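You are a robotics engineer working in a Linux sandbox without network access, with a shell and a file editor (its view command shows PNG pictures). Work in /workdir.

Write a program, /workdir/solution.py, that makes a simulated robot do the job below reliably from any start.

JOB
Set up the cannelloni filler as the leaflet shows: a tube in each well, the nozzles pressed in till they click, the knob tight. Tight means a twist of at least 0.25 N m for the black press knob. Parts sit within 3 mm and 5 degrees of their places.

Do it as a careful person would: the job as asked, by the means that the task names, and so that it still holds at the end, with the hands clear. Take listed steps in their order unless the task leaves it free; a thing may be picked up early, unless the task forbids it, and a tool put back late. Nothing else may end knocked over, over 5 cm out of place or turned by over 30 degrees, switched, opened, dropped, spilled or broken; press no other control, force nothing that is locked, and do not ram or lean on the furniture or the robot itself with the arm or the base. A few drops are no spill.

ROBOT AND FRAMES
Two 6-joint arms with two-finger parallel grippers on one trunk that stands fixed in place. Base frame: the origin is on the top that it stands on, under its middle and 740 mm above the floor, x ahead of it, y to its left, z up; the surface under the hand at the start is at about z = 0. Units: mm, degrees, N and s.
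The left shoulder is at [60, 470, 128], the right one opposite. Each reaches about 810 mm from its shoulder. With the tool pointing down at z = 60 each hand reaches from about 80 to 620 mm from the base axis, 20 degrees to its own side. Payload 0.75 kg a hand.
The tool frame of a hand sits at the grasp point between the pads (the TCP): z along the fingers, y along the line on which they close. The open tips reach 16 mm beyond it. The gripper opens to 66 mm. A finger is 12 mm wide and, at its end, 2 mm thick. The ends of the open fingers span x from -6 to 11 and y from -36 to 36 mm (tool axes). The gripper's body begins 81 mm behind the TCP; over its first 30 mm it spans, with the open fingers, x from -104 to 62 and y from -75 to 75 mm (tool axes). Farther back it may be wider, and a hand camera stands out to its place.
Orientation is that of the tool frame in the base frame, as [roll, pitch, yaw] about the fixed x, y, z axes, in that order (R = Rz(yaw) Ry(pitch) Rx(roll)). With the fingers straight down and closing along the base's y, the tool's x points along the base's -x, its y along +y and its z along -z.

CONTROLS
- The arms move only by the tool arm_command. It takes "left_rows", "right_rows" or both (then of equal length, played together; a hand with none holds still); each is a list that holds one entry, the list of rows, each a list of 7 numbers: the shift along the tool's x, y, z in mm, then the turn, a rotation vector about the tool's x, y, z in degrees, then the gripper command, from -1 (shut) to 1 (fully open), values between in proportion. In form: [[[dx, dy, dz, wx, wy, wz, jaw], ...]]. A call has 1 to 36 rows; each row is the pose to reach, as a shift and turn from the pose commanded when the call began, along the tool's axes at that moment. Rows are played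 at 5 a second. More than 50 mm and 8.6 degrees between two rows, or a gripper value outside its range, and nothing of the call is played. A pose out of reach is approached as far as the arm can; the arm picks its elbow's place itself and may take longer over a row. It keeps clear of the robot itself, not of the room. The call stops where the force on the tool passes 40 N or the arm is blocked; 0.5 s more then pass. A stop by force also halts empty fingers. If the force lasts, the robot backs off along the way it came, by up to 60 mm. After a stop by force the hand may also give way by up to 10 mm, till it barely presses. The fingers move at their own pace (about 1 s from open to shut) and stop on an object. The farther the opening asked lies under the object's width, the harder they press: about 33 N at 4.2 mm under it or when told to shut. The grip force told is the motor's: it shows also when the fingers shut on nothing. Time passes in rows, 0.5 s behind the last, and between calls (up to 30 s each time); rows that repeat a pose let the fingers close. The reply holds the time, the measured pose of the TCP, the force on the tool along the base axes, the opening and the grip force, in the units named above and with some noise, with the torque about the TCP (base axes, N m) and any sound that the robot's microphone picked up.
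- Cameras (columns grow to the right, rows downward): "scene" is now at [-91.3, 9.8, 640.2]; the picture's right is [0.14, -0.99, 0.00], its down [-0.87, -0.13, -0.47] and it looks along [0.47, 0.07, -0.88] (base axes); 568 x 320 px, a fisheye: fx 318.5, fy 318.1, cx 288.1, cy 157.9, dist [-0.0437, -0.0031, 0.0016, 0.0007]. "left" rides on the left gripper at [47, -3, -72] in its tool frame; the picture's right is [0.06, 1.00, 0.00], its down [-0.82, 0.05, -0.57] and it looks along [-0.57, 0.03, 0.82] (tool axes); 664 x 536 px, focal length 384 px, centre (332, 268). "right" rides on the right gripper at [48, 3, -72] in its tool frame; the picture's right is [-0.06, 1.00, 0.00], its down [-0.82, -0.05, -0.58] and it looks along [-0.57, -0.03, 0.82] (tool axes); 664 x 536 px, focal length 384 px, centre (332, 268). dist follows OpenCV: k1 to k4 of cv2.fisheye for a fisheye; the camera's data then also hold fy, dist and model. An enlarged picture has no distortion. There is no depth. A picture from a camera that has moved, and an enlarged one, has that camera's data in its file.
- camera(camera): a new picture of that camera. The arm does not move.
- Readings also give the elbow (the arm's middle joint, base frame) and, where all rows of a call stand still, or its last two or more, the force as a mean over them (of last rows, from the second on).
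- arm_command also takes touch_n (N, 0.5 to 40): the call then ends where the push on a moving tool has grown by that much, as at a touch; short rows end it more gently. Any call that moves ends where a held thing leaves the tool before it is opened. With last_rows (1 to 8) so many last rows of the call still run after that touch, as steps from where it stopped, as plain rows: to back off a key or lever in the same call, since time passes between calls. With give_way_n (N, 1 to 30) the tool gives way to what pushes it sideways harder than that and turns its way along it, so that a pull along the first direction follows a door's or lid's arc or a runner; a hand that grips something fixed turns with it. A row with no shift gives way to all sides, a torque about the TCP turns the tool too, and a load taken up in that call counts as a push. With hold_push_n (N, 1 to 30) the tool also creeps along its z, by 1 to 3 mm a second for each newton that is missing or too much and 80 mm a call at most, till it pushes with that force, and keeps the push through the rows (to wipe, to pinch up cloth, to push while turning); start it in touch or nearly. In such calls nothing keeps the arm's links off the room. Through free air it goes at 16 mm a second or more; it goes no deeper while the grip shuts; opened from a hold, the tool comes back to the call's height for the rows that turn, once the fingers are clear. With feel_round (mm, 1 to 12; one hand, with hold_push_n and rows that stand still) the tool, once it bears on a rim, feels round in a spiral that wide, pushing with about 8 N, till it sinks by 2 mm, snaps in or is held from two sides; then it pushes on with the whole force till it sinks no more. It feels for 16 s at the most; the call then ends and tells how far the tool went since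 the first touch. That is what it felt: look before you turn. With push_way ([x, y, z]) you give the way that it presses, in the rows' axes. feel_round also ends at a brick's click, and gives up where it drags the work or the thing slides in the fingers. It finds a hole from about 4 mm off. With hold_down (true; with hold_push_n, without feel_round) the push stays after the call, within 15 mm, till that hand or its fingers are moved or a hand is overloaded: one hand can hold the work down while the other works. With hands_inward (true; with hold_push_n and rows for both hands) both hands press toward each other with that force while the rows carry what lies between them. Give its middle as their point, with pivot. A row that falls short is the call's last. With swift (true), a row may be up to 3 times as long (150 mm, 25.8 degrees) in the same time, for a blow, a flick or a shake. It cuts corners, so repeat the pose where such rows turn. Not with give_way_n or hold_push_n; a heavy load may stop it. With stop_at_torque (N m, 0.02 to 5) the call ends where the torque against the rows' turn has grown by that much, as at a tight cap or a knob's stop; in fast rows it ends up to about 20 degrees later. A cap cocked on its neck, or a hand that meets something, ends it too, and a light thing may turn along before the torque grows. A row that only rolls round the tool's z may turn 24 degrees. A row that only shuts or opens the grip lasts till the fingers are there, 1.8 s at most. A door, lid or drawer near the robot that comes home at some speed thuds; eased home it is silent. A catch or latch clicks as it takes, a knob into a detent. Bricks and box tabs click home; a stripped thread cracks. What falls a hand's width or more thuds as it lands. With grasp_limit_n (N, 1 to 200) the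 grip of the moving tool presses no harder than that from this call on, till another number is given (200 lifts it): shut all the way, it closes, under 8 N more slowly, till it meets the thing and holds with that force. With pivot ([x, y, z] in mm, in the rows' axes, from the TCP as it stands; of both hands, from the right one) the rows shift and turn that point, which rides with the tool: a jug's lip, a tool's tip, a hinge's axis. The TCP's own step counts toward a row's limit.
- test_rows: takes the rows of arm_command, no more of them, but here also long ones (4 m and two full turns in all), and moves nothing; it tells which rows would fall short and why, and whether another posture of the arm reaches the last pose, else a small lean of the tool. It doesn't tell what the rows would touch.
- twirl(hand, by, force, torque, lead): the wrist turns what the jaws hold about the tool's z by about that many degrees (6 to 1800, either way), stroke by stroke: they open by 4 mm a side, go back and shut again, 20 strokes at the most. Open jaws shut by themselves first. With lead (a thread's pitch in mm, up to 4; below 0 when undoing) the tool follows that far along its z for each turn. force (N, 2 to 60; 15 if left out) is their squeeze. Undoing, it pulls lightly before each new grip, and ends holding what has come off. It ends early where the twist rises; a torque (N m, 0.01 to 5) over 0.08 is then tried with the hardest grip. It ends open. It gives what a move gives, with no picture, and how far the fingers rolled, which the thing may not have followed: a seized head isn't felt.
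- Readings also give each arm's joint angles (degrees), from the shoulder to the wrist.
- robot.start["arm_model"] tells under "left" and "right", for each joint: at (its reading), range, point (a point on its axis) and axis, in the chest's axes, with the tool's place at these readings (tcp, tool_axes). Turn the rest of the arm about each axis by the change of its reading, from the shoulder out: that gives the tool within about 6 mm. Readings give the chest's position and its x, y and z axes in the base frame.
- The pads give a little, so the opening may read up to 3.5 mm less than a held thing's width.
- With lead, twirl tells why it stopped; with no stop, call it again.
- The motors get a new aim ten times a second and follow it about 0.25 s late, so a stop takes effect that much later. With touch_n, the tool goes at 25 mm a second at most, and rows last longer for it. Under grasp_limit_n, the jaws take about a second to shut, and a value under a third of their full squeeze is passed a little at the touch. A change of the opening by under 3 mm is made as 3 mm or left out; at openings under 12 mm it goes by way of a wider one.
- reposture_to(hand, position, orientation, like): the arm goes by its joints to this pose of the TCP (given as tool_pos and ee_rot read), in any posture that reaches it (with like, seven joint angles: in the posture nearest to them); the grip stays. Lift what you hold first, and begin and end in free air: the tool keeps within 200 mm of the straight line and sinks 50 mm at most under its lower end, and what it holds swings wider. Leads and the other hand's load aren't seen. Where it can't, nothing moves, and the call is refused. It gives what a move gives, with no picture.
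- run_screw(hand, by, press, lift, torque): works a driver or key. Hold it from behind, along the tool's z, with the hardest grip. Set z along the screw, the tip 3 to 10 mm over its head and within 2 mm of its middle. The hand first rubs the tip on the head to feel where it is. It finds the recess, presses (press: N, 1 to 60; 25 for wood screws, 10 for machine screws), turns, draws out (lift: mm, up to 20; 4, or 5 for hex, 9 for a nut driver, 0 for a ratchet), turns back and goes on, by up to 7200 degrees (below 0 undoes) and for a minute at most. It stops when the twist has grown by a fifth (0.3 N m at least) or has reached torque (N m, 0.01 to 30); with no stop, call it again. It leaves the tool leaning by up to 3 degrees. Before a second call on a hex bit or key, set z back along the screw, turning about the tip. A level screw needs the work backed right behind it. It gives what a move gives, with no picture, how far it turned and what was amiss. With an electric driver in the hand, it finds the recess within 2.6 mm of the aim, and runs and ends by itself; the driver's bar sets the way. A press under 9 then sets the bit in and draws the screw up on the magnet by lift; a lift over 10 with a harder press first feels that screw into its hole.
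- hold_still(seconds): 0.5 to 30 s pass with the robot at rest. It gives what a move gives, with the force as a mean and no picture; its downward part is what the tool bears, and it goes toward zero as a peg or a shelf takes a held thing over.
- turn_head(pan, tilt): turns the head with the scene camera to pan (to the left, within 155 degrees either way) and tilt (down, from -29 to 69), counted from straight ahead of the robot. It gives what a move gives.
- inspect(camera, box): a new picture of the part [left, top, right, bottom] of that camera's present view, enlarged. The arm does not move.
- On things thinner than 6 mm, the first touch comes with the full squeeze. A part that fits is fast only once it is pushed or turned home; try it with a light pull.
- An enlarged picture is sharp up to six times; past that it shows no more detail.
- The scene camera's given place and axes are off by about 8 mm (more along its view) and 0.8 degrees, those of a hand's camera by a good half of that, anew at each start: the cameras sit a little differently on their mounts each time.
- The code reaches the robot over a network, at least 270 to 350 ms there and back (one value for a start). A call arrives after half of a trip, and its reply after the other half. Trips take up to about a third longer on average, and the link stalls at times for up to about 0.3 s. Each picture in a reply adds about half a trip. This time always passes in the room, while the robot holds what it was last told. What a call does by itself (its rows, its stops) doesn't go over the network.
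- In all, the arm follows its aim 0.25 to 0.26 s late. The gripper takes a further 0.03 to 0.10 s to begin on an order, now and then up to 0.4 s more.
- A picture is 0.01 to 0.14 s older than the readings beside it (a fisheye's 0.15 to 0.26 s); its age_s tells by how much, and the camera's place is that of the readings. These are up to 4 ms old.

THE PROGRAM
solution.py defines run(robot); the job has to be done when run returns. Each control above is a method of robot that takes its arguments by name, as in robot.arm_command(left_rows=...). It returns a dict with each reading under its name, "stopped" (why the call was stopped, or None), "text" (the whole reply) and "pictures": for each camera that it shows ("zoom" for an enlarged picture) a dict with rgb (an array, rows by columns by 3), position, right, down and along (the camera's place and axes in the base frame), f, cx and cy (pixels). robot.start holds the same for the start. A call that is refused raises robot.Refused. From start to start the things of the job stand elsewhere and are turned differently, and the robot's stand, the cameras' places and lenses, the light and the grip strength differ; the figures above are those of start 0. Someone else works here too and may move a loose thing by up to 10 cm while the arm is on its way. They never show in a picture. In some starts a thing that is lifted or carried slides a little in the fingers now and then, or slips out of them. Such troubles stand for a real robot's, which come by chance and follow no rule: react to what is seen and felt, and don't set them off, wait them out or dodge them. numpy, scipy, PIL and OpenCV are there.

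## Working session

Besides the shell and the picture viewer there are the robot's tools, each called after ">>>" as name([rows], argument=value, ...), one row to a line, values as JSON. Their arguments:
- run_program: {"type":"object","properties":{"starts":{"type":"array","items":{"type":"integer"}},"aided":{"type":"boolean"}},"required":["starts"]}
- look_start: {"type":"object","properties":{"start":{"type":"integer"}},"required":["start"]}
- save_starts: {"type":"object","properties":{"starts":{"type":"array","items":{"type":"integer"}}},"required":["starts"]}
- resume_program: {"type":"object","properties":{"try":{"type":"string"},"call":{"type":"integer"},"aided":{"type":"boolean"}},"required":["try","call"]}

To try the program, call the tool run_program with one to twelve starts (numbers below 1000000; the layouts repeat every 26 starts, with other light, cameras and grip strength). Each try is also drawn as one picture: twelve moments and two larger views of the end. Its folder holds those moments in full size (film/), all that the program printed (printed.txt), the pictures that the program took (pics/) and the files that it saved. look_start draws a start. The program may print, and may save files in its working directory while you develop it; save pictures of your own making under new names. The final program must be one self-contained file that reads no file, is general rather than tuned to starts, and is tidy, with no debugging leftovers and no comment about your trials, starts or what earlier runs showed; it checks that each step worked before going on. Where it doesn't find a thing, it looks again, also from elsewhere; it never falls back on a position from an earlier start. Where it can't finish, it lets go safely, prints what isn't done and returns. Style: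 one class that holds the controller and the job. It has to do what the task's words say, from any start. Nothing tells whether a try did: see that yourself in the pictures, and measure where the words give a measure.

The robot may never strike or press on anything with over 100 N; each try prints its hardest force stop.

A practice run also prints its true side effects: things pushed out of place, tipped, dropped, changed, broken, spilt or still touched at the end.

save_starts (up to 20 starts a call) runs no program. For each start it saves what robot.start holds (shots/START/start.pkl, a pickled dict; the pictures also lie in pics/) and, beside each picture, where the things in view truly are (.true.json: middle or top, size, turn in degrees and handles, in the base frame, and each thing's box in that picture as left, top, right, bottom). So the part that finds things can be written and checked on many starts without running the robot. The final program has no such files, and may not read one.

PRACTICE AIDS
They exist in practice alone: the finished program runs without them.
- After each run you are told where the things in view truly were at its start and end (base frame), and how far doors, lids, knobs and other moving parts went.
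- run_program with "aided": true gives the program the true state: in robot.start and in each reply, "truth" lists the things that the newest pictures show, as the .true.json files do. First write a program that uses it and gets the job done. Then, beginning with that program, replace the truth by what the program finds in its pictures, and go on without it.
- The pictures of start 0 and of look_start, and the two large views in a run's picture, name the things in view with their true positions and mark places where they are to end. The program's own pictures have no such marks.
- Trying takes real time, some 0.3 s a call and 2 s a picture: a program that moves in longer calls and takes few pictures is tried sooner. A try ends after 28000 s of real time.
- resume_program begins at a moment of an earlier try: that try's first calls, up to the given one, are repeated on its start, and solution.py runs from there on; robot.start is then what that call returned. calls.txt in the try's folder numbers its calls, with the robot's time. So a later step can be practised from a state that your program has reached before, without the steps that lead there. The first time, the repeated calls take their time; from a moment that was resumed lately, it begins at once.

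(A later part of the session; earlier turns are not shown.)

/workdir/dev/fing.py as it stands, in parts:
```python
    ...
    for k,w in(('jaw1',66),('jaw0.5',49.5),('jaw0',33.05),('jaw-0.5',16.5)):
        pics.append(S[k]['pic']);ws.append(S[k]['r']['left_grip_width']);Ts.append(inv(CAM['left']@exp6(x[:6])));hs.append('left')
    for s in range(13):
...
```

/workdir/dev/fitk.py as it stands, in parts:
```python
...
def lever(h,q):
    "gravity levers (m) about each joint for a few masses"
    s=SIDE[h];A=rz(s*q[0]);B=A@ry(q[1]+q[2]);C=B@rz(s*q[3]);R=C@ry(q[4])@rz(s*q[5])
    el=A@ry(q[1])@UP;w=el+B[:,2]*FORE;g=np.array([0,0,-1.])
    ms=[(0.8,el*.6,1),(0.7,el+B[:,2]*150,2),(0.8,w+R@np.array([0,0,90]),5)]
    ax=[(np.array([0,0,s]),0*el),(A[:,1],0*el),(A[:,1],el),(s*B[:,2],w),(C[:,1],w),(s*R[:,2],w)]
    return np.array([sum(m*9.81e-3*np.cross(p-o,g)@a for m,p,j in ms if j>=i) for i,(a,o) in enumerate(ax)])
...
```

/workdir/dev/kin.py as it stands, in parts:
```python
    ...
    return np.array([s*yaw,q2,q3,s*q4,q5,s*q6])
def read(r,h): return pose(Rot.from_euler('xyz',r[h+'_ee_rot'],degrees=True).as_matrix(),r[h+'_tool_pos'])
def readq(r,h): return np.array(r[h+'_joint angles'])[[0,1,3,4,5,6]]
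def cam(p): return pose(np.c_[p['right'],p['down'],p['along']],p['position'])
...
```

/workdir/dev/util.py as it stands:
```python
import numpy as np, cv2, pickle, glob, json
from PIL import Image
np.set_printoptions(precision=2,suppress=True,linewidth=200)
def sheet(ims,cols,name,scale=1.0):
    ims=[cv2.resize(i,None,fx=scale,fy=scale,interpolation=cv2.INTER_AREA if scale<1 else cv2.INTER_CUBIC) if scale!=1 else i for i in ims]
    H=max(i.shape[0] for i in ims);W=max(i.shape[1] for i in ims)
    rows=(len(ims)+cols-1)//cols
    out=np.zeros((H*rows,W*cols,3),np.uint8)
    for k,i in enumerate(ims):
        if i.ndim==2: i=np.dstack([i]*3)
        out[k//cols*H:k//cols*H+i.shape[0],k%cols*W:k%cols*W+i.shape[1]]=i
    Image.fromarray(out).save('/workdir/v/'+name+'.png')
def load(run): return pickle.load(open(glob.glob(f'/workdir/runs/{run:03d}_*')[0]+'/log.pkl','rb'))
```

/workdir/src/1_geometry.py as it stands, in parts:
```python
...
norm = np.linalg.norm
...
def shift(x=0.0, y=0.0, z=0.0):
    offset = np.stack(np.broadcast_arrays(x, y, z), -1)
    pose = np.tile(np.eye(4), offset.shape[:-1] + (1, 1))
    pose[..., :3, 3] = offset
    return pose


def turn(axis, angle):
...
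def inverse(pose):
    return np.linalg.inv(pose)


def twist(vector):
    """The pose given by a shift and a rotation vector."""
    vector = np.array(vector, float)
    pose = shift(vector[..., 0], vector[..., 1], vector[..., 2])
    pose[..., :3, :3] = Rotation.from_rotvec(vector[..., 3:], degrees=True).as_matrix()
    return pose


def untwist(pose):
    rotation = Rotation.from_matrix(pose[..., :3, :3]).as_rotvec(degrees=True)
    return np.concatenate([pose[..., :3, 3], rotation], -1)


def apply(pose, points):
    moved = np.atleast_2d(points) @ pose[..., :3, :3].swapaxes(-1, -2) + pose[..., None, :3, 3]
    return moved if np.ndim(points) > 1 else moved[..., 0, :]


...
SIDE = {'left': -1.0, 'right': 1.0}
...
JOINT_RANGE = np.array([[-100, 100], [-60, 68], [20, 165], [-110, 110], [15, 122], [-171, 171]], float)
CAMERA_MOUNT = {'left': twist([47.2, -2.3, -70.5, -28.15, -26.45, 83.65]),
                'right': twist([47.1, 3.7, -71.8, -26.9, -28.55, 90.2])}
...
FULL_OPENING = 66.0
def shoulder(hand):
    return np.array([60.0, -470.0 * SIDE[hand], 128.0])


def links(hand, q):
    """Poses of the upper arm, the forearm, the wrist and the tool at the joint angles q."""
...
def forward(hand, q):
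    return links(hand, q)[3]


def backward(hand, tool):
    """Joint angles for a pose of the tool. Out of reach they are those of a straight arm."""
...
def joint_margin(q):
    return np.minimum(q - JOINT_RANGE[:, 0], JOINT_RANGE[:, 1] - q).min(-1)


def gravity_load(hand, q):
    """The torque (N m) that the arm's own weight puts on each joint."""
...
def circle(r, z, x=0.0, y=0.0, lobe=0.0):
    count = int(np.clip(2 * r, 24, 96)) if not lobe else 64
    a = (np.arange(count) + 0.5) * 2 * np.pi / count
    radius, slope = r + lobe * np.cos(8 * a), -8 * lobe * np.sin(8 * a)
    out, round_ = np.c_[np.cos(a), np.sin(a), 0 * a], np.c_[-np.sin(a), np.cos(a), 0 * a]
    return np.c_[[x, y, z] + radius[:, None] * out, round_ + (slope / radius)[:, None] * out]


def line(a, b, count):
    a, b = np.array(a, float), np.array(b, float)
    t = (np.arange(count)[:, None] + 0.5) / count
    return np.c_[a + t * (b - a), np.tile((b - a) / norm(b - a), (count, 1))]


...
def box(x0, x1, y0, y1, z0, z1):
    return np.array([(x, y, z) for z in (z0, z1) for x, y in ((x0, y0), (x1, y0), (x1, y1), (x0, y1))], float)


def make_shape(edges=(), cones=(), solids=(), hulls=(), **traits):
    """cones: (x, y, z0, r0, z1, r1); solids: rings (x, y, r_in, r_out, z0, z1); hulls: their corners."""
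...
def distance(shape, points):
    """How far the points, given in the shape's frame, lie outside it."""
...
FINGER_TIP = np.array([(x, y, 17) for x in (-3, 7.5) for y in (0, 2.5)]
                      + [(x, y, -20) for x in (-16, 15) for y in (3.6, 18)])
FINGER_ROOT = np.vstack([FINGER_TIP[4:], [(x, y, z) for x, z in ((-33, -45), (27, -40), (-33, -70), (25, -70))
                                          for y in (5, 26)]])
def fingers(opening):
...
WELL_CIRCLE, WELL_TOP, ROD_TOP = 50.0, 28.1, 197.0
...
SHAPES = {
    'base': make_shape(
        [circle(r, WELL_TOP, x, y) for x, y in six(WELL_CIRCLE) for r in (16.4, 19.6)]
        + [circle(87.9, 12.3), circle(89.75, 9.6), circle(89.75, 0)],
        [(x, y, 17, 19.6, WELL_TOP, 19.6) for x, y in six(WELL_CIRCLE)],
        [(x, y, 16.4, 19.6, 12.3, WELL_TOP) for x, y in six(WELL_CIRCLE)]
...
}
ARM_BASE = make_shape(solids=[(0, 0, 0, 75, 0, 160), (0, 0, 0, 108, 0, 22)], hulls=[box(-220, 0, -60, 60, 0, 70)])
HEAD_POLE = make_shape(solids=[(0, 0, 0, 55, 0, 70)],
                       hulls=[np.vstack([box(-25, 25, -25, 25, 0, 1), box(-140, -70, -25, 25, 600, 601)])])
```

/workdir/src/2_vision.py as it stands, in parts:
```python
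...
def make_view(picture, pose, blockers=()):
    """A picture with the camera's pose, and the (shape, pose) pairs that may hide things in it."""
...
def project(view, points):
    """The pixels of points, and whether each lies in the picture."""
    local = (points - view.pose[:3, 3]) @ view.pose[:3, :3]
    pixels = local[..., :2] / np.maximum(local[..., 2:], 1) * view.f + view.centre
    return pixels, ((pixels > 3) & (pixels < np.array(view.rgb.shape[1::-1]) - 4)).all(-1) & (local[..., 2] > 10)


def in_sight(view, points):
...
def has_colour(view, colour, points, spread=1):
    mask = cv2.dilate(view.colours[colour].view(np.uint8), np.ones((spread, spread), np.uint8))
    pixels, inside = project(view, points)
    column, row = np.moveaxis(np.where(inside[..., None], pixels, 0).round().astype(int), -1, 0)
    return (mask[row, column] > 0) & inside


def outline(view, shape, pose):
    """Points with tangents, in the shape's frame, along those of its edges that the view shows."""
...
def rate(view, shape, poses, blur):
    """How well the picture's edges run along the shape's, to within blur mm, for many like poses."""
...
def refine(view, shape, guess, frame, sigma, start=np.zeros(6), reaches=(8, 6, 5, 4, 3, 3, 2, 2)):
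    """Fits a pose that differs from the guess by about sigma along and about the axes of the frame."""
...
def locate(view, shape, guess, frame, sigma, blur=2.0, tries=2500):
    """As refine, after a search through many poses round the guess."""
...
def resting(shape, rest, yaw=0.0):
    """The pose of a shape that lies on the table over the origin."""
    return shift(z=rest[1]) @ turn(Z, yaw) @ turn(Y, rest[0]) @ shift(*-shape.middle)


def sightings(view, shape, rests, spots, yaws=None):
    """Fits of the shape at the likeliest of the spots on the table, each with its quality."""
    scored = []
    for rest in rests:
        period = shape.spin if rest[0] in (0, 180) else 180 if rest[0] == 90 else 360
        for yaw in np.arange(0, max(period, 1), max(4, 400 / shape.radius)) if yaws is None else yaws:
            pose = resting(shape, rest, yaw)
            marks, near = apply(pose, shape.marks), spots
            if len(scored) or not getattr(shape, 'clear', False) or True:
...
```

View /workdir/v/a.png

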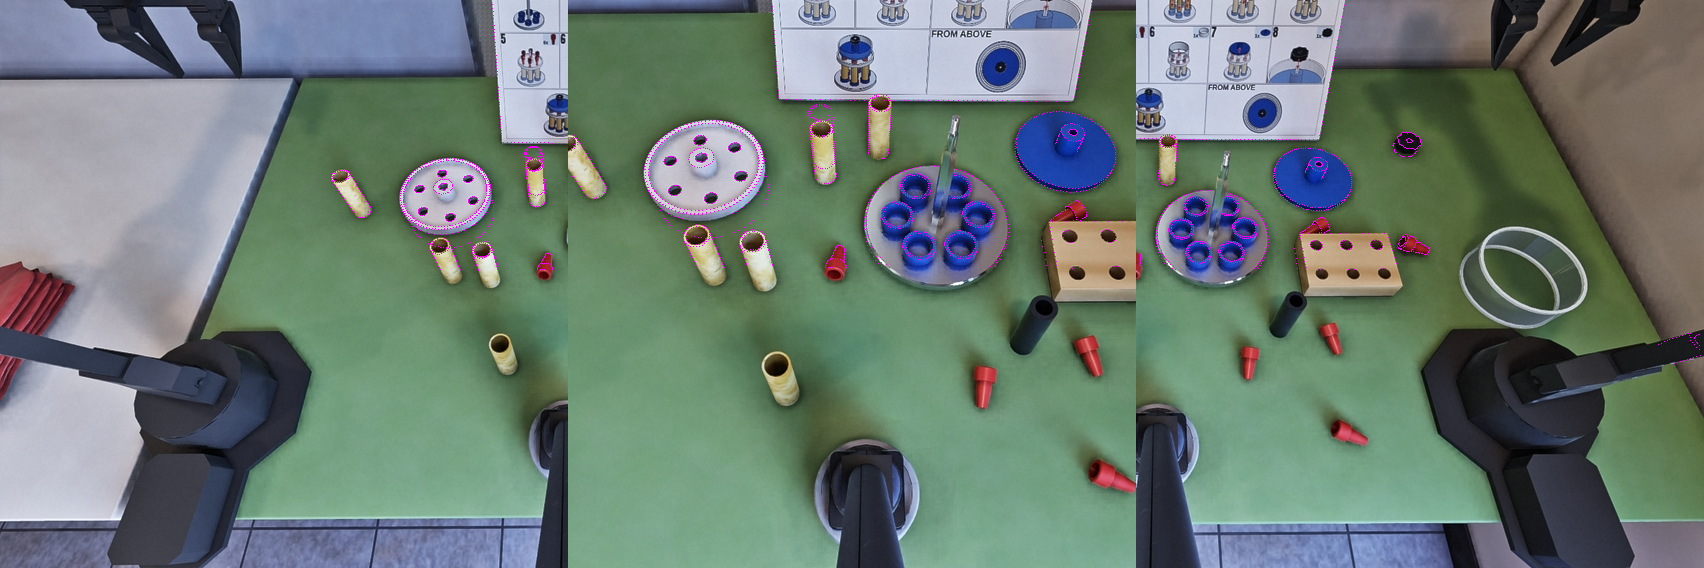

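```bash
cd /workdir/src; python - <<'E'
s=open('1_geometry.py').read()
i=s.index('ARM_BASE = ')
s=s[:i]+'''ARM_BASE = make_shape(solids=[(0, 0, 0, 75, 0, 160), (0, 0, 0, 108, 0, 22)], hulls=[box(-220, 0, -60, 60, 0, 70)])
ARM_LINKS = [make_shape(hulls=[box(*size)]) for size in
             ((-35, 75, -38, 38, -30, 335), (-35, 35, -35, 35, -30, 335), (-45, 45, -45, 45, 0, 70), (-130, 65, -80, 80, -135, 18))]
HEAD_POLE = make_shape(solids=[(0, 0, 0, 52, 0, 70)],
                       hulls=[np.vstack([box(-25, 25, -22, 22, 0, 1), box(-150, -85, -22, 22, 540, 541)])])


def stuffed(*size):
    """Balls (x, y, z, radius) that fill a box, with its corners."""
    corners = box(*size)
    r = np.ptp(corners, axis=0).min() / 2
    axes = [np.linspace(a + r, b - r, 1 + int(np.ceil((b - a - 2 * r) / (1.3 * r)))) for a, b in zip(size[::2], size[1::2])]
    centres = np.stack(np.meshgrid(*axes), -1).reshape(-1, 3)
    return np.vstack([np.c_[centres, np.full(len(centres), r)], np.c_[corners, np.zeros(8)]])


def hand_balls(opening):
    """The gripper with its camera and wrist as balls in the tool frame."""
    ends = [np.vstack([end, (end[:2] + end[2:]) / 2]) for end in (FINGER_TIP[:4], FINGER_TIP[4:])]
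    tip = np.vstack([ends[0] + t * (ends[1] - ends[0]) for t in (0, 0.15, 0.3, 0.5, 0.75, 1)] + [FINGER_ROOT[4:]])
    finger = np.vstack([np.c_[tip, np.zeros(len(tip))], [(x, 15, z, 11) for x in (-20, -3, 14) for z in (-40, -58)]])
    finger = finger + [0, opening / 2, 0, 0]
    return np.vstack([finger, finger * [1, -1, 1, 1], stuffed(-35, 27, -78, 78, -105, -72), stuffed(37, 62, -11, 11, -90, -66),
                      stuffed(-104, -35, -25, 25, -125, -81), stuffed(-130, -35, -25, 25, -145, -100),
                      [(-12, 0, z, 42) for z in (-125, -160, -200)]])
'''
open('1_geometry.py','w').write(s)
s=open('2_vision.py').read()
i=s.index('def sightings')
s=s[:i]+'''def sightings(view, shape, rests, area, yaws=None):
    """Fits of the shape where it most likely lies on the table within the area, each with a quality."""
    spacing = 3.0 if shape.radius < 60 else 5.0
    spots = np.stack(np.meshgrid(np.arange(*area[:2], spacing), np.arange(*area[2:], spacing), [0.0]), -1).reshape(-1, 3)
    scored = []
    for rest in rests:
        period = {0: shape.spin, 180: shape.spin, 90: 180}.get(rest[0], 360)
        hub = np.array([0, 0, rest[1]]) if rest[0] else apply(resting(shape, rest), shape.marks[0])
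        spread = 2 * int(view.f * (spacing + shape.spin / 8) / norm(view.pose[:3, 3])) + 3
        likely = spots[has_colour(view, shape.colour, spots + hub, spread)] if shape.radius < 60 else spots[project(view, spots)[1]]
        for yaw in np.arange(0, max(period, 1), 120 * spacing / shape.radius) if yaws is None else yaws:
            pose = resting(shape, rest, yaw)
            marks = apply(pose, shape.marks)
            near = likely[has_colour(view, shape.colour, likely[:, None] + marks[::len(marks) // 2], 5).any(1)]
            share = has_colour(view, shape.colour, near[:, None] + marks, 5).mean(1)
            keep = share > max(0.45, 0.7 * share.max(initial=0) if shape.count == 1 else 0)
            near, share = near[keep], share[keep]
            cells = (near[:, :2] // 90) @ [1, 1000]
            for cell in np.unique(cells):
                order = np.flatnonzero(cells == cell)
                order = order[np.argsort(-share[order], kind='stable')][:300]
                poses = shift(*near[order].T) @ pose
                scores = rate(view, shape, poses, 0.7 * spacing) * share[order]
                scored += [(scores[i], poses[i]) for i in np.argsort(-scores)[:10] if scores[i] > 0.15]
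    fits, taken = [], []
    for _, pose in sorted(scored, key=lambda pair: -pair[0]):
        middle = apply(pose, shape.middle)
        if len(fits) < shape.count + 3 and all(norm(middle - other) > 14 for other in taken):
            taken.append(middle)
            fits.append(refine(view, shape, pose, shift(*middle), [4, 4, 0.5, 0.2, 0.2, 10], reaches=(5, 4, 3, 3, 2, 2)))
            fits[-1].quality = quality(view, shape, fits[-1])
    return fits


def quality(view, shape, fit):
    """From 0 to 1: how well the picture's edges and colours bear a fit out."""
    marks = apply(fit.pose, shape.marks)
    marks = marks[in_sight(view, marks)]
    colour = has_colour(view, shape.colour, marks, 3).mean() if len(marks) else 0.5
    return fit.share * colour * rate(view, shape, fit.pose[None], 0.3)[0].clip(0) ** 0.5 * min(1, fit.count / 25)
'''
open('2_vision.py','w').write(s)
E
cat > 3_arm.py <<'E'


# ---- The job.

STEPS = ('tube', 'sleeve', 'disc', 'nozzle', 'barrel', 'piston', 'knob')

# height, aside: where the pads hold the part. width: its width there. slack: how much wider the
# fingers open for it. tilts: leans of the hand from the part's axis, the best first. force: of the grip.
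# seat: the height of its foot in its place. entry: the height at which it meets what guides it there.
PARTS = {
    'tube': Record(height=76, aside=0, width=28, slack=16, tilts=(30, 22, 38, 45, 12, 55, -50), force=7, seat=12.3, entry=WELL_TOP),
    'sleeve': Record(height=87, aside=0, width=28, slack=16, tilts=(45, 50, 40, 56), force=15, seat=12.3, entry=ROD_TOP),
    'disc': Record(height=21, aside=0, width=32, slack=18, tilts=(30, 24, 35, 18), force=200, seat=108.3, entry=ROD_TOP),
    'nozzle': Record(height=37.5, aside=0, width=24, slack=14, tilts=(33, 39, 45, 52, -52), force=200, seat=88.3, entry=116.3),
    'barrel': Record(height=42, aside=69, width=4.2, slack=22, tilts=(10, 0, 20, -10, 30), force=200, seat=116.3, entry=123.3),
    'piston': Record(height=31, aside=0, width=30, slack=18, tilts=(25, 18, 32, 10), force=200, seat=138.3, entry=ROD_TOP),
    'knob': Record(height=7, aside=0, width=40, slack=16, tilts=(0,), force=20, seat=178.3, entry=ROD_TOP),
}
RELAY_TILTS = (77, 62, -77, -62, 90, -90, 45, 30, 15, 0, -15, 110, 130)
AZIMUTHS = np.arange(0, 360, 10.0)

# The joints give by SAG (degrees per N m, and at no load) and stick within FRICTION of their aim.
SAG = np.array([[0, 0.16, 0, 0.84, 0, 0], [0, 0, 0.45, 0, 0, 0]])
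FRICTION = np.array([[0, 0.07, 0, 0, 0, 0], [0.12, 0.24, 0.33, 0.18, 0.26, 0.2]])
PARKED = np.array([9.0, -5.0, 82.0, 0.0, 103.0, 9.0])
STANDOFF = 45.0


class Filler:
    """The controller of both arms, and the job that they do."""

    def __init__(self, robot):
        self.robot, self.reply = robot, robot.start
        self.arms = [Record(hand=hand, offset=np.zeros(6), stand=np.zeros(3), mount=CAMERA_MOUNT[hand], bias=np.zeros(6),
                            way=np.zeros(6), order=None, goal=None, known=False, opening=FULL_OPENING, held=None, grip=None)
                     for hand in SIDE]
        self.things = []
        self.base = None
        self.table = np.array([-60.0, 700.0, -700.0, 700.0])
        self.head_error = np.eye(4)
        self.evidence = []
        for arm in self.arms:
            self.guess_order(arm)

    # ---- Where an arm is.

    def reading(self, arm):
        """The joint angles that the motors tell."""
        pose = shift(*self.reply[arm.hand + '_tool_pos'])
        pose[:3, :3] = Rotation.from_euler('xyz', self.reply[arm.hand + '_ee_rot'], degrees=True).as_matrix()
        return backward(arm.hand, pose)

    def joints(self, arm):
        return self.reading(arm) + arm.offset

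    def tool(self, arm, q=None):
        return shift(*arm.stand) @ forward(arm.hand, self.joints(arm) if q is None else q)

    def solve(self, arm, tool):
        return backward(arm.hand, shift(*-arm.stand) @ tool)

    def width(self, arm):
        return self.reply[arm.hand + '_grip_width']

    # ---- Moving an arm.

    def order_for(self, arm, q, way):
        """The joint angles to ask for, so that soft, sticky joints that come that way end at q."""
        load = gravity_load(arm.hand, q)
        return q - arm.offset - SAG[0] * load - SAG[1] + way * (FRICTION[0] * abs(load) + FRICTION[1])

    def guess_order(self, arm):
        """Takes up the commanded pose from the readings, when it isn't known."""
        arm.goal, arm.way, arm.bias, arm.known = self.joints(arm), np.zeros(6), np.zeros(6), False
        arm.order = self.order_for(arm, arm.goal, arm.way)

    def restate_order(self, arm):
        """Makes the commanded pose known again. The hand must be in free air."""
        pose = forward(arm.hand, arm.order)
        angles = Rotation.from_matrix(pose[:3, :3]).as_euler('xyz', degrees=True)
        self.reply = self.robot.reposture_to(hand=arm.hand, position=pose[:3, 3].tolist(), orientation=angles.tolist(),
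                                             like=list(self.reply[arm.hand + '_joint angles']))
        arm.known = True

    def trim(self, arm):
        """Counts the next moves from where the arm has come to rest, not from where it was sent."""
        arm.goal = self.joints(arm)
        arm.bias = arm.order - self.order_for(arm, arm.goal, arm.way)

    def send(self, arm, orders, **options):
        """Plays joint orders as rows. A call that is stopped, or a lost part, is a setback."""
        jaw = 2 * arm.opening / FULL_OPENING - 1
        for first in range(0, len(orders), 36):
            part = orders[first:first + 36]
            steps = untwist(inverse(forward(arm.hand, arm.order)) @ forward(arm.hand, part)).round(4)
            rows = [step + [jaw] for step in steps.tolist()]
            self.reply = self.robot.arm_command(**{arm.hand + '_rows': [rows]}, **options)
            arm.order = part[-1]
            if self.reply['stopped']:
                self.guess_order(arm)
                raise RuntimeError('the %s arm was stopped: %s' % (arm.hand, self.reply['stopped']))
            if arm.held and not self.holds(arm, arm.held):
                raise RuntimeError('the %s slipped out' % arm.held.kind)

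    def holds(self, arm, thing):
        width = PARTS[thing.kind].width
        return max(width - 7, 0.6) < self.width(arm) < width + 4

    def follow(self, arm, waypoints, pace, **options):
        """Goes through joint waypoints at about pace mm a row, starting and ending gently."""
        dense = through(np.vstack([arm.goal, waypoints]), 24 if len(np.atleast_2d(waypoints)) < 6 else 3)
        poses = forward(arm.hand, dense)
        steps = untwist(inverse(poses[:-1]) @ poses[1:])
        effort = np.max([norm(steps[:, :3], axis=1), 6 * norm(steps[:, 3:], axis=1), 4 * abs(np.diff(dense, axis=0)).max(1)], 0)
        effort = np.r_[0, np.cumsum(effort + 1e-9)]
        count = int(np.ceil(effort[-1] / pace)) + 2
        speeds = np.minimum(np.minimum(np.arange(1, count + 1) / 1.5, np.arange(count, 0, -1) / 2.5), 1)
        marks = np.cumsum(speeds) / speeds.sum() * effort[-1]
        path = np.stack([np.interp(marks, effort, joint) for joint in dense.T], -1)
        ways = []
        for q in path:
            arm.way = np.where(abs(q - arm.goal) > 1e-3, np.sign(q - arm.goal), arm.way)
            arm.goal = q
            ways.append(arm.way)
        self.send(arm, self.order_for(arm, path, np.array(ways)) + arm.bias, **options)

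    def glide(self, arm, tool, pace=12.0, **options):
        """Moves the tool in a straight line."""
        start = self.tool(arm, arm.goal)
        path = self.solve(arm, start @ twist(np.linspace(0, 1, 9)[1:, None] * untwist(inverse(start) @ tool)))
        self.follow(arm, np.clip(path - arm.offset, *(JOINT_RANGE + [-3, 3]).T) + arm.offset, pace, **options)

    def nudge(self, arm, point, target, pace=4.0, **options):
        """Brings a point of the tool frame to the target with the wrist left still: it moves in jumps."""
        q = arm.goal.copy()
        for _ in range(3):
            places = apply(self.tool(arm, q + 0.01 * np.eye(4, 6, -1)), point)
            q[:3] += np.linalg.solve((places[1:] - places[0]).T / 0.01, target - places[0])
        self.follow(arm, np.where(abs(q - arm.goal) > [0.02, 0.06, 0.03, 1, 1, 1], q, arm.goal), pace, **options)

    def settle(self, arm, point, target, across=0.7, along=1.5):
        """Nudges a point of the tool frame until it is within so many mm of the target, sideways and in height."""
        for _ in range(6):
            self.trim(arm)
            error = target - apply(self.tool(arm), point)
            if norm(error[:2]) < across and abs(error[Z]) < along:
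                break
            self.nudge(arm, point, target - [0, 0, error[Z] * (abs(error[Z]) < along / 2)])
            across *= 1.1

    def set_jaws(self, arm, opening, **options):
        arm.opening = opening
        self.send(arm, np.tile(arm.order, (3, 1)), **options)

    # ---- Keeping clear of things.

    def robot_parts(self, arms):
        """The (shape, pose) pairs of the robot's stand and of the given arms."""
        parts = [(HEAD_POLE, np.eye(4))] + [(ARM_BASE, shift(*shoulder(hand)[:2])) for hand in SIDE]
        for arm in arms:
            parts += zip(ARM_LINKS, links(arm.hand, self.joints(arm)))
        return parts

    def clearance(self, arm, q, opening, loaded=False):
        """For each set of joint angles: the least gap of the arm (and its load) to all else, and the hand's lowest point."""
        _, fore, _, tool = (shift(*arm.stand) @ link for link in links(arm.hand, q))
        balls = hand_balls(opening)
        count = len(balls)
        if loaded:
            skin = apply(inverse(arm.grip), arm.held.shape.skin)
            balls = np.vstack([balls, np.c_[skin, np.zeros(len(skin))]])
        points = np.concatenate([apply(tool, balls[:, :3]), apply(fore, [(0, 0, z) for z in range(60, 300, 40)])], 1)
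        radii = np.r_[balls[:, 3], np.full(6, 36.0)]
        heights = points[..., Z] - radii
        walls = np.minimum(self.table[1] - points[..., X], np.minimum(points[..., Y] - self.table[2], self.table[3] + 60 - points[..., Y]))
        gap = np.minimum(heights, walls - radii).min(1).clip(None, 30)
        obstacles = [(thing.shape, thing.pose) for thing in self.things if thing is not arm.held]
        low, high = points.min(1) - 60, points.max(1) + 60
        for shape, pose in obstacles + self.robot_parts([other for other in self.arms if other is not arm]):
            skin = apply(pose, shape.skin)
            near = np.flatnonzero((gap > -5) & (low < skin.max(0)).all(1) & (high > skin.min(0)).all(1))
            outside = np.maximum(skin.min(0) - points[near], points[near] - skin.max(0)).max(2) - radii
            which, ball = np.nonzero(outside < gap[near, None])
            if len(which):
                np.minimum.at(gap, near[which], distance(shape, apply(inverse(pose), points[near[which], ball])) - radii[ball])
        return gap, heights[:, :count].min(1)

    def raised(self, arm, q, height):
        if not height:
            return q
        q = self.solve(arm, shift(z=height) @ self.tool(arm, q))
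        return np.clip(q - arm.offset, *JOINT_RANGE.T) + arm.offset

    def route(self, arm, end, opening):
        """Joint waypoints to the end that keep well clear of all things and above the loose ones."""
        start = arm.goal
        loose = [apply(thing.pose, thing.shape.skin)[:, Z].max() for thing in self.things
                 if thing.kind in PARTS and not thing.placed and thing is not arm.held]
        floor = max(loose + [45]) + 20
        end_gaps, end_heights = self.clearance(arm, np.array([start, end]), opening, bool(arm.held))
        lifts = sorted(((a, b) for a in (0, 35, 80, 140, 220) for b in (0, 35, 80, 140, 220)), key=sum)
        options = [[self.raised(arm, start, a), self.raised(arm, end, b)] for a, b in lifts]
        dice = np.random.default_rng(0)
        for a, b in options * 3:
            middle = self.raised(arm, (a + b) / 2 + dice.normal(size=6) * [12, 8, 12, 15, 15, 25], dice.uniform(40, 200))
            options.append([a, middle, b])
        best = (-np.inf, None)
        for vias in options:
            waypoints = np.array([start, *vias, end])
            path = through(waypoints, 16)
            gaps, heights = self.clearance(arm, path, opening, bool(arm.held))
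            along = np.r_[0, np.cumsum(4 * norm(np.diff(path, axis=0), axis=1))]
            from_ends = np.array([along, along[-1] - along])
            wanted = np.minimum((end_gaps[:, None] - 2 + 0.12 * from_ends).min(0), 22)
            above = np.minimum((end_heights[:, None] - 4 + 0.4 * from_ends).min(0), floor)
            spare = min((gaps - wanted).min(), 0.3 * (heights - above).min())
            if gaps.min() > min(end_gaps.min() - 2.5, 5) and spare > best[0]:
                best = (spare, waypoints[1:])
            if best[0] >= 0:
                break
        if best[1] is None:
            raise RuntimeError('no free way for the %s arm' % arm.hand)
        return best[1]

    def travel(self, arm, end, opening=None):
        """Takes an arm to the joint angles by a free way, after parking the other one."""
        for other in self.arms:
            if other is not arm:
                self.park(other)
        self.cross(arm, end, opening)

    def cross(self, arm, end, opening=None):
        arm.goal, arm.bias = self.joints(arm), np.zeros(6)
        waypoints = self.route(arm, end, self.width(arm) if arm.held else max(arm.opening, opening or 0))
        arm.opening = opening or arm.opening
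        self.follow(arm, waypoints, 42.0)

    def park(self, arm):
        if abs(self.reading(arm) - PARKED).max() > 3:
            self.cross(arm, PARKED + arm.offset)
        if not arm.known:
            self.restate_order(arm)
E
cat >> 1_geometry.py <<'E'


def through(waypoints, count):
    """Samples of the straight pieces between waypoints, count to a piece."""
    pieces = [np.linspace(a, b, count + 1)[1:] for a, b in zip(waypoints, waypoints[1:])]
    return np.vstack([waypoints[0], *pieces])
E
cat > 4_see.py <<'E'

    # ---- Looking.

    def add(self, kind, pose):
        self.things.append(Record(kind=kind, shape=SHAPES[kind], pose=pose, placed=False))
        return self.things[-1]

    def count(self, kind):
        return sum(thing.kind == kind for thing in self.things)

    def without(self, view, *left_out):
        """The view with all known things but these as what may hide something."""
        others = [(thing.shape, thing.pose) for thing in self.things if not any(thing is out for out in left_out)]
        return Record(**{**vars(view), 'blockers': view.blockers + others})

    def hand_view(self, arm):
        self.reply = self.robot.camera(camera=arm.hand)
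        tool = self.tool(arm)
        if arm.held:
            arm.held.pose = tool @ inverse(arm.grip)
        others = [other for other in self.arms if other is not arm]
        return make_view(self.reply['pictures'][arm.hand], tool @ arm.mount,
                         [(fingers(self.width(arm)), tool)] + self.robot_parts(others))

    def head_views(self):
        """The whole table in three enlarged pictures of the head camera, with both arms out of the way."""
        for arm in self.arms:
            self.park(arm)
        if abs(np.array(self.reply['head pan, tilt']) - [0, 62]).max() > 1:
            self.reply = self.robot.turn_head(pan=0, tilt=62)
        views = []
        for left in (30, 154, 278):
            self.reply = self.robot.inspect(camera='scene', box=[left, 30, left + 260, 290])
            picture = self.reply['pictures']['zoom']
            pose = shift(*picture['position'])
            pose[:3, :3] = np.c_[picture['right'], picture['down'], picture['along']]
            views.append(make_view(picture, self.head_error @ pose, self.robot_parts(self.arms)))
        return views

    def overlaps(self, shape, pose):
        for other, where in [(thing.shape, thing.pose) for thing in self.things] + self.robot_parts([]):
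            between = inverse(where) @ pose
            if norm(apply(between, shape.centre) - other.centre) < shape.radius + other.radius:
                inner, outer = (s.centre + 0.75 * (s.skin - s.centre) for s in (shape, other))
                if min(distance(other, apply(between, inner)).min(), distance(shape, apply(inverse(between), outer)).min()) < -0.5:
                    return True
                if norm(apply(between, shape.middle) - other.middle) < 18:
                    return True
        return False

    def discover(self, views, kinds, area=None, fallen=False):
        """Adds the things of these kinds that the views show and that aren't known yet."""
        for kind in kinds:
            shape = SHAPES[kind]
            rests = shape.rests[1:] if fallen else shape.rests[:1]
            if self.count(kind) == shape.count or not rests:
                continue
            fits = []
            for view in views:
                view = self.without(view)
                view.colours = {shape.colour: unexplained(view, shape)}
                yaws = np.arange(-9, 10, 3) if kind == 'leaflet' else None
                fits += sightings(view, shape, rests, self.table if area is None else area, yaws)
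            for fit in sorted(fits, key=lambda fit: -fit.quality):
                if fit.quality > 0.45 and self.count(kind) < shape.count and not self.overlaps(shape, fit.pose):
                    self.add(kind, fit.pose)

    def measure_table(self, views):
        """Takes the table's extent from its colour."""
        spots = np.stack(np.meshgrid(np.arange(-60, 1000, 10.0), np.arange(-900, 900, 10.0), [0.0]), -1)[:, :, 0]
        green = np.any([has_colour(view, 'green', spots) for view in views], 0)
        xs, ys = spots[0, green.sum(0) > 15, X], spots[green.sum(1) > 15, 0, Y]
        if len(xs) > 40 and len(ys) > 60:
            self.table = np.array([xs.min(), xs.max(), ys.min(), ys.max()])

    def survey(self, views=None):
        """Finds all loose parts anew with the head camera."""
        views = views or self.head_views()
        self.things = [thing for thing in self.things if thing.placed or thing.kind not in PARTS]
        kinds = ('disc', 'piston', 'barrel', 'tube', 'sleeve', 'nozzle', 'knob')
        self.discover(views, kinds)
        self.discover(views, kinds, fallen=True)
        return views

    def viewpoints(self, arm, point, ranges, gap):
        """Joint angles from which the hand camera has the point in the free upper part of its picture."""
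        azimuth, tilt, lean, away = (v.ravel() for v in np.meshgrid(AZIMUTHS[::2], (5, 20, 35), (-20, 0, 20), ranges))
        tools = turn(Z, azimuth) @ turn(Y, 180 + tilt) @ turn(X, lean)
        seen = apply(tools @ arm.mount, [0, 0, 0]) + away[:, None] * ((tools @ arm.mount)[:, :3, :3] @ [0, -0.37, 0.93])
        q = self.solve(arm, shift(*(point - seen).T) @ tools)
        q = q[joint_margin(q - arm.offset) > 4]
        gaps, heights = self.clearance(arm, q, FULL_OPENING)
        return q[(gaps > gap) & (heights > 115)]

    def search(self, kind):
        """Looks for missing parts: with the head camera, then with the hands where that one can't see."""
        views = self.survey()
        spots = np.stack(np.meshgrid(np.arange(*self.table[:2], 15), np.arange(*self.table[2:], 15), [10.0]), -1).reshape(-1, 3)
        for shape, pose in [(thing.shape, thing.pose) for thing in self.things] + self.robot_parts([]):
            spots = spots[distance(shape, apply(inverse(pose), spots)) > 8]
        spots = spots[(spots[:, X] > 0) & (np.min([norm(spots - shoulder(hand), axis=1) for hand in SIDE], 0) < 720)]
        doubt = np.where(np.any([in_sight(self.without(view), spots) for view in views], 0), 0.01, 1.0)
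        doubt /= 1 + (norm(spots - self.base.pose[:3, 3], axis=1) / 200) ** 2
        for _ in range(14):
            if self.loose(kind) or not doubt.any():
                return
            best = spots[np.argmax([doubt[norm(spots - spot, axis=1) < 70].sum() * (d > 0) for spot, d in zip(spots, doubt)])]
            options = [(arm, q) for arm in self.arms for q in self.viewpoints(arm, best, (220, 300), 20)]
            if options:
                arm, q = max(options, key=lambda option: self.prospect(*option, spots, doubt))
                self.travel(arm, q, FULL_OPENING)
                view = self.hand_view(arm)
                self.discover([view], STEPS)
                self.discover([view], STEPS, fallen=True)
                doubt[in_sight(self.without(view), spots)] *= 0.02
            doubt[norm(spots - best, axis=1) < 40] *= 0.1

    def prospect(self, arm, q, spots, doubt):
        """How much doubt about the spots a picture from these joint angles would settle."""
        tool = self.tool(arm, q)
        view = Record(pose=tool @ arm.mount, f=384, centre=np.array([332, 268]), rgb=np.empty((330, 664, 0)), blockers=[])
        likely = np.argsort(-doubt)[:120]
        return doubt[likely][in_sight(self.without(view), spots[likely])].sum()

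    def loose(self, kind):
        return [thing for thing in self.things if thing.kind == kind and not thing.placed]

    # ---- Calibration.

    def note(self, arm, view, fit, of_base):
        """Keeps a measured pose of the base or of the fingers for the calibration."""
        floor = np.diag(1 / np.square([0.4, 0.4, 0.5, 0.15, 0.15, 0.15]))
        values, vectors = np.linalg.eigh(floor - floor @ np.linalg.solve(floor + fit.information, floor))
        self.evidence.append(Record(arm=arm, reading=self.reading(arm), seen=inverse(view.pose) @ fit.pose, of_base=of_base,
                                    weight=(vectors * np.sqrt(values.clip(0))).T))

    def calibrate(self):
        """Fits the base's place and each arm's joint offsets, stand and camera mount to the evidence."""
        groups = [(arm, [e for e in self.evidence if e.arm is arm]) for arm in self.arms]
        prior = np.r_[20, 20, 5, np.tile([1, 0.8, 0.8, 3, 3, 3, 1, 1, 1, 3, 2, 4.3, 0.4, 0.4, 0.4], 2)]
        first = self.first_base

        def adopt(x):
            self.base.pose = shift(*x[:2]) @ first @ turn(Z, x[2])
            for arm, values in zip(self.arms, x[3:].reshape(2, 15)):
                arm.offset, arm.stand, arm.mount = values[:6], values[6:9], CAMERA_MOUNT[arm.hand] @ twist(values[9:])

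        def misfit(x):
            adopt(x)
            errors = [x / prior]
            for arm, group in groups:
                if group:
                    base = inverse(self.tool(arm, np.array([e.reading for e in group]) + arm.offset)) @ self.base.pose
                    wanted = inverse(arm.mount) @ np.where([[[e.of_base]] for e in group], base, np.eye(4))
                    gaps = untwist(inverse(np.array([e.seen for e in group])) @ wanted)
                    errors.append((np.array([e.weight for e in group]) @ gaps[..., None]).ravel())
            return np.concatenate(errors)

        before = [arm.offset.copy() for arm in self.arms]
        rough = least_squares(misfit, np.zeros(33), loss='soft_l1', f_scale=2.5, max_nfev=12).x
        adopt(least_squares(misfit, rough, loss='cauchy', f_scale=3.5, max_nfev=8).x)
        for arm, offset in zip(self.arms, before):
            arm.goal = arm.goal + arm.offset - offset

    def calibrate_arm(self, arm):
        """Looks at the base from several postures; the first pictures also show where the fingers are."""
        options = self.viewpoints(arm, apply(self.base.pose, [0, 0, 20]), (230, 300), 28)
        spread = options * [1, 1, 0.7, 1, 1.3, 0.5]
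        chosen = [np.argmin(norm(spread - spread.mean(0), axis=1))]
        while len(chosen) < 10:
            chosen.append(np.argmax(norm(spread[:, None] - spread[chosen], axis=2).min(1)))
        chosen[1:6] = sorted(chosen[1:6], key=lambda i: options[i, 5])
        good, finger_views = 0, 0
        for q in options[chosen]:
            self.travel(arm, q, FULL_OPENING)
            view = self.hand_view(arm)
            fit = locate(self.without(view, self.base), self.base.shape, self.base.pose, view.pose,
                         np.array([8, 8, 8, 2.5, 2.5, 3.5]) * (1.2 if good < 1 else 0.6), blur=4.0, tries=5000)
            if fit.share > 0.7 and fit.count > 150:
                self.note(arm, view, fit, True)
                good += 1
            if finger_views < 3:
                view.blockers = []
                fit = locate(view, fingers(self.width(arm)), self.tool(arm), view.pose, [3, 2, 4, 0.4, 0.4, 0.4], blur=0.8)
                if fit.share > 0.75:
                    self.note(arm, view, fit, False)
                    finger_views += 1
            self.calibrate()
            if good == 6:
                return
        if good < 4:
            raise RuntimeError('the %s camera does not make out the base' % arm.hand)

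    def prepare(self):
        """Gets the arms out of the way, finds everything on the table and calibrates arms and cameras."""
        for arm in self.arms:
            self.follow(arm, [arm.goal - [0, 18, 0, 0, 0, 0], PARKED], 42.0)
            self.restate_order(arm)
        for _ in range(3):
            views = self.head_views()
            self.measure_table(views)
            self.discover(views, ('base', 'leaflet', 'block'))
            if self.count('base'):
                break
        else:
            raise RuntimeError("the filler's base is not in sight")
        self.base = next(thing for thing in self.things if thing.kind == 'base')
        self.first_base = shift(*self.base.pose[:2, 3]) @ turn(Z, untwist(self.base.pose)[5])
        self.survey(views)
        for arm in self.arms:
            self.calibrate_arm(arm)
        fits = [locate(view, self.base.shape, self.base.pose, view.pose, [8, 8, 12, 0.8, 0.8, 0.8], blur=3.0) for view in views]
        self.head_error = self.base.pose @ inverse(max(fits, key=lambda fit: fit.merit).pose)
        for view in views:
            view.pose = self.head_error @ view.pose
        self.things = [self.base]
        self.measure_table(views)
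        self.discover(views, ('leaflet', 'block'))
        self.survey(views)
E
cat >> 2_vision.py <<'E'


def unexplained(view, shape):
    """The pixels of the shape's colour, less those of large known things that could be mistaken for it."""
    mask = view.colours[shape.colour].astype(np.uint8)
    for other, pose in view.blockers:
        if getattr(other, 'colour', None) == shape.colour and min(shape.radius, other.radius) > 60 and not getattr(other, 'clear', False):
            pixels = project(view, apply(pose, other.skin))[0].clip(-3000, 3000)
            cv2.fillConvexPoly(mask, cv2.convexHull(pixels.astype(np.int32)), 0)
    return mask > 0
E
cat > /workdir/dev/t.py <<'E'
from util import *
import time,sys
exec(''.join(open('/workdir/src/'+f).read() for f in('1_geometry.py','2_vision.py','3_arm.py','4_see.py')))
def campose(p):
    T=np.eye(4);T[:3]=np.c_[p['right'],p['down'],p['along'],p['position']];return T
def draw(view,shape,pose,im,c):
    for u in project(view,apply(pose,outline(view,shape,pose)[:,:3]))[0]: cv2.circle(im,tuple(u.round().astype(int)),0,c,-1)
_s=sightings
Q={}
def sightings(view,shape,*a):
    t=time.time();f=_s(view,shape,*a);k=[k for k in SHAPES if SHAPES[k] is shape][0];Q.setdefault(k,[]).extend(f);TT[k]=TT.get(k,0)+time.time()-t;return f
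for s in map(int,sys.argv[1:]):
    L=pickle.load(open(f'/workdir/runs/009_start{s}/log.pkl','rb'));E=[e for e in L if e['kind']=='shot' and e['tag']=='zoom']
    F=Filler(Record(start=E[0]['r']));t=time.time();Q.clear();TT={}
    V=[make_view(e['pic'],campose(e['pic']),F.robot_parts(F.arms)) for e in E];ims=[v.rgb.copy() for v in V]
    F.measure_table(V);F.discover(V,('base','leaflet','block'));F.survey(V)
    out=[]
    for k in SHAPES:
        T=[x for x in F.things if x.kind==k];good=[f.quality for f in Q[k] if any(f.pose is x.pose for x in T)]
        bad=[f.quality for f in Q[k] if all(norm(apply(f.pose,SHAPES[k].middle)-apply(x.pose,SHAPES[k].middle))>25 for x in T)]
        out.append('%s%s %.2f/%.2f'%(k[:3],'' if len(T)==SHAPES[k].count else '!!%d'%len(T),min(good+[1]),max(bad+[0])))
    tr=[x for e in E for x in e['truth']];err=[]
    for x in F.things:
        c=[y for y in tr if x.kind in y['name'].split()[-1]]
        if c: err.append(min(norm(apply(x.pose,x.shape.middle)[:2]-y['centre'][:2]) for y in c))
    print(s,'%.0fs'%(time.time()-t),F.table,' '.join(out),'err',np.round(sorted(err)[-2:]))
    for x in F.things:
        for v,im in zip(V,ims): draw(v,x.shape,x.pose,im,(255,0,255))
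    sheet(ims,3,'a')
print({k:round(v,1) for k,v in TT.items()})
E
cd /workdir/dev; python t.py 0 1 2 3 4 5 6 7 8 9 11 10
```

```text
0 11s [ -60.  760. -630.  660.] bas 0.74/0.13 lea 0.97/0.87 blo 0.87/0.34 dis 0.91/0.24 pis 0.87/0.00 bar 0.73/0.32 tub 0.79/0.37 sle 0.82/0.16 noz 0.56/0.00 kno 0.60/0.25 err [19. 21.]
1 14s [ -60.  750. -750.  540.] bas 0.67/0.08 lea 0.84/0.83 blo 0.58/0.31 dis 0.88/0.20 pis 0.79/0.05 bar 0.60/0.26 tub 0.73/0.40 sle 0.78/0.34 noz!!5 0.56/0.37 kno 0.49/0.20 err [17. 27.]
2 13s [ -60.  720. -600.  650.] bas 0.67/0.10 lea 0.97/0.92 blo 0.79/0.31 dis 0.90/0.22 pis 0.87/0.06 bar 0.69/0.30 tub 0.80/0.25 sle 0.83/0.22 noz 0.64/0.00 kno 0.60/0.20 err [16. 16.]
3 11s [ -60.  720. -720.  550.] bas 0.72/0.14 lea 0.98/0.84 blo 0.86/0.30 dis 0.90/0.18 pis 0.88/0.00 bar 0.65/0.31 tub 0.81/0.27 sle 0.87/0.28 noz 0.45/0.00 kno 0.56/0.25 err [14. 17.]
4 14s [ -60.  720. -610.  640.] bas 0.71/0.06 lea 0.91/0.74 blo 0.89/0.28 dis 0.90/0.21 pis 0.88/0.00 bar 0.58/0.27 tub 0.78/0.35 sle 0.84/0.23 noz 0.54/0.14 kno 0.59/0.27 err [ 9. 13.]
5 12s [ -60.  750. -710.  530.] bas 0.71/0.10 lea 0.96/0.81 blo 0.81/0.23 dis 0.85/0.22 pis 0.85/0.00 bar 0.71/0.36 tub 0.66/0.32 sle 0.81/0.39 noz 0.64/0.00 kno 0.64/0.31 err [21. 26.]
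6 11s [ -60.  730. -750.  530.] bas 0.71/0.33 lea 0.92/0.82 blo 0.83/0.24 dis 0.90/0.17 pis 0.87/0.26 bar 0.63/0.30 tub 0.72/0.33 sle 0.88/0.20 noz 0.55/0.00 kno 0.60/0.15 err [21. 22.]
7 11s [ -60.  750. -710.  560.] bas 0.73/0.11 lea 0.98/0.88 blo 0.86/0.31 dis 0.91/0.17 pis 0.87/0.07 bar 0.67/0.30 tub 0.79/0.32 sle 0.86/0.18 noz!!5 0.58/0.45 kno 0.62/0.23 err [14. 15.]
8 11s [ -60.  720. -640.  630.] bas 0.69/0.08 lea 0.97/0.87 blo 0.87/0.32 dis 0.92/0.30 pis 0.88/0.00 bar 0.72/0.28 tub 0.73/0.31 sle 0.83/0.35 noz 0.51/0.00 kno 0.64/0.32 err [14. 15.]
9 10s [ -60.  700. -690.  600.] bas 0.67/0.08 lea 0.96/0.84 blo 0.87/0.33 dis 0.88/0.16 pis 0.85/0.00 bar 0.63/0.38 tub 0.67/0.39 sle 0.85/0.25 noz 0.52/0.17 kno 0.65/0.22 err [20. 20.]
11 11s [ -60.  750. -740.  550.] bas 0.68/0.14 lea 0.97/0.88 blo 0.83/0.27 dis 0.89/0.28 pis 0.83/0.00 bar 0.69/0.33 tub 0.78/0.25 sle 0.84/0.34 noz!!5 0.56/0.45 kno 0.62/0.36 err [24. 24.]
10 12s [ -60.  730. -730.  540.] bas 0.71/0.12 lea 0.93/0.83 blo 0.83/0.26 dis 0.92/0.25 pis 0.86/0.00 bar 0.63/0.34 tub 0.73/0.32 sle 0.75/0.21 noz 0.61/0.00 kno 0.61/0.43 err [5. 5.]
{'base': 1.1, 'leaflet': 1.5, 'block': 3.6, 'disc': 1.2, 'piston': 0.2, 'barrel': 0.3, 'tube': 0.9, 'sleeve': 0.3, 'nozzle': 2.0, 'knob': 0.7}
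```

```bash
cd /workdir/dev; cat >> t.py <<'E'
ims=[]
sh=SHAPES['nozzle']
for v in V[1:]:
    fs=sorted(_s(v,sh,sh.rests[:1],F.table),key=lambda f:-f.quality)
    for f in fs[:6]:
        if f.quality<.2: continue
        u=project(v,apply(f.pose,sh.middle))[0].round().astype(int).clip(25,542);z=5
        im=cv2.resize(v.rgb[u[1]-25:u[1]+25,u[0]-25:u[0]+25],None,fx=z,fy=z,interpolation=cv2.INTER_CUBIC)
        for p in project(v,apply(f.pose,outline(v,sh,f.pose)[:,:3]))[0]: cv2.circle(im,tuple(((p-u+25.5)*z).astype(int)),1,(0,255,255),-1)
        cv2.putText(im,'%.2f s%.2f r%.2f'%(f.quality,f.share,rate(v,sh,f.pose[None],.3)[0]),(3,15),0,.5,(255,255,255));ims.append(im)
sheet(ims,5,'a')
E
python t.py 11
```

```text
11 11s [ -60.  750. -740.  550.] bas 0.68/0.14 lea 0.97/0.88 blo 0.83/0.27 dis 0.89/0.28 pis 0.83/0.00 bar 0.69/0.33 tub 0.78/0.25 sle 0.84/0.34 noz!!5 0.56/0.45 kno 0.62/0.36 err [24. 24.]
{'base': 1.0, 'leaflet': 1.4, 'block': 3.4, 'disc': 1.1, 'piston': 0.2, 'barrel': 0.3, 'tube': 1.1, 'sleeve': 0.3, 'nozzle': 2.0, 'knob': 0.5}
```

View /workdir/v/a.png

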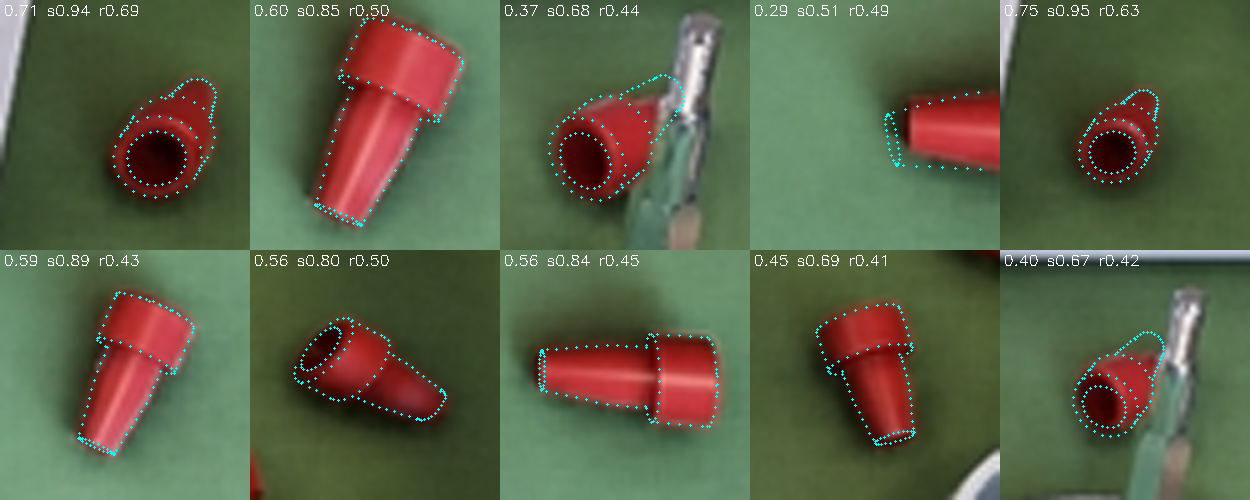

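```bash
cd /workdir/dev; cat > t2.py <<'E'
from fitk import *
D=[]
for f in sorted(glob.glob('/workdir/runs/00[5-8]_*/log.pkl')):
    for e in pickle.load(open(f,'rb')):
        if e['kind']=='move' and e['cmd'] is not None:
            h=e['h'];r=e['r'];q=ik(h,read(r,h));qc=ik(h,e['cmd'])
            if q is None or qc is None or q[2]<25: continue
            T=fk(h,q);J=np.array([np.r_[(fk(h,q+.01*d)[:3,3]-T[:3,3])/1000,Rot.from_matrix(fk(h,q+.01*d)[:3,:3]@T[:3,:3].T).as_rotvec()]/np.radians(.01) for d in np.eye(6)])
            D.append((q-qc,J@np.r_[r[h+'_ft_force'],r[h+'_wrist_torque']],lever(h,q)))
E,T,L=map(np.array,zip(*D));print(len(E))
for j in range(6):
    A=np.c_[T[:,j],L[:,j],np.ones(len(E))];c=np.linalg.lstsq(A,E[:,j],rcond=None)[0];B=np.c_[E[:,j],L[:,j],np.ones(len(E))];d=np.linalg.lstsq(B,T[:,j],rcond=None)[0]
    print(j,'err=',c.round(3),'rms %.3f of %.3f'%((A@c-E[:,j]).std(),E[:,j].std()),'tau sd %.2f'%T[:,j].std(),'inverse %.3f'%(1/d[0]))
E
python t2.py
```

```text
136
0 err= [-0.03  0.    0.  ] rms 0.172 of 0.172 tau sd 0.36 inverse -7.943
1 err= [-0.19  0.09  0.38] rms 0.577 of 0.603 tau sd 0.64 inverse -4.626
2 err= [ 0.14 -0.13  0.89] rms 0.353 of 0.442 tau sd 1.86 inverse 0.410
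3 err= [0.36 1.25 0.02] rms 0.189 of 0.264 tau sd 0.14 inverse 5.209
4 err= [0.02 0.19 0.01] rms 0.295 of 0.298 tau sd 1.40 inverse 1.872
5 err= [ 0.67  0.   -0.02] rms 0.259 of 0.260 tau sd 0.03 inverse 138.278
```

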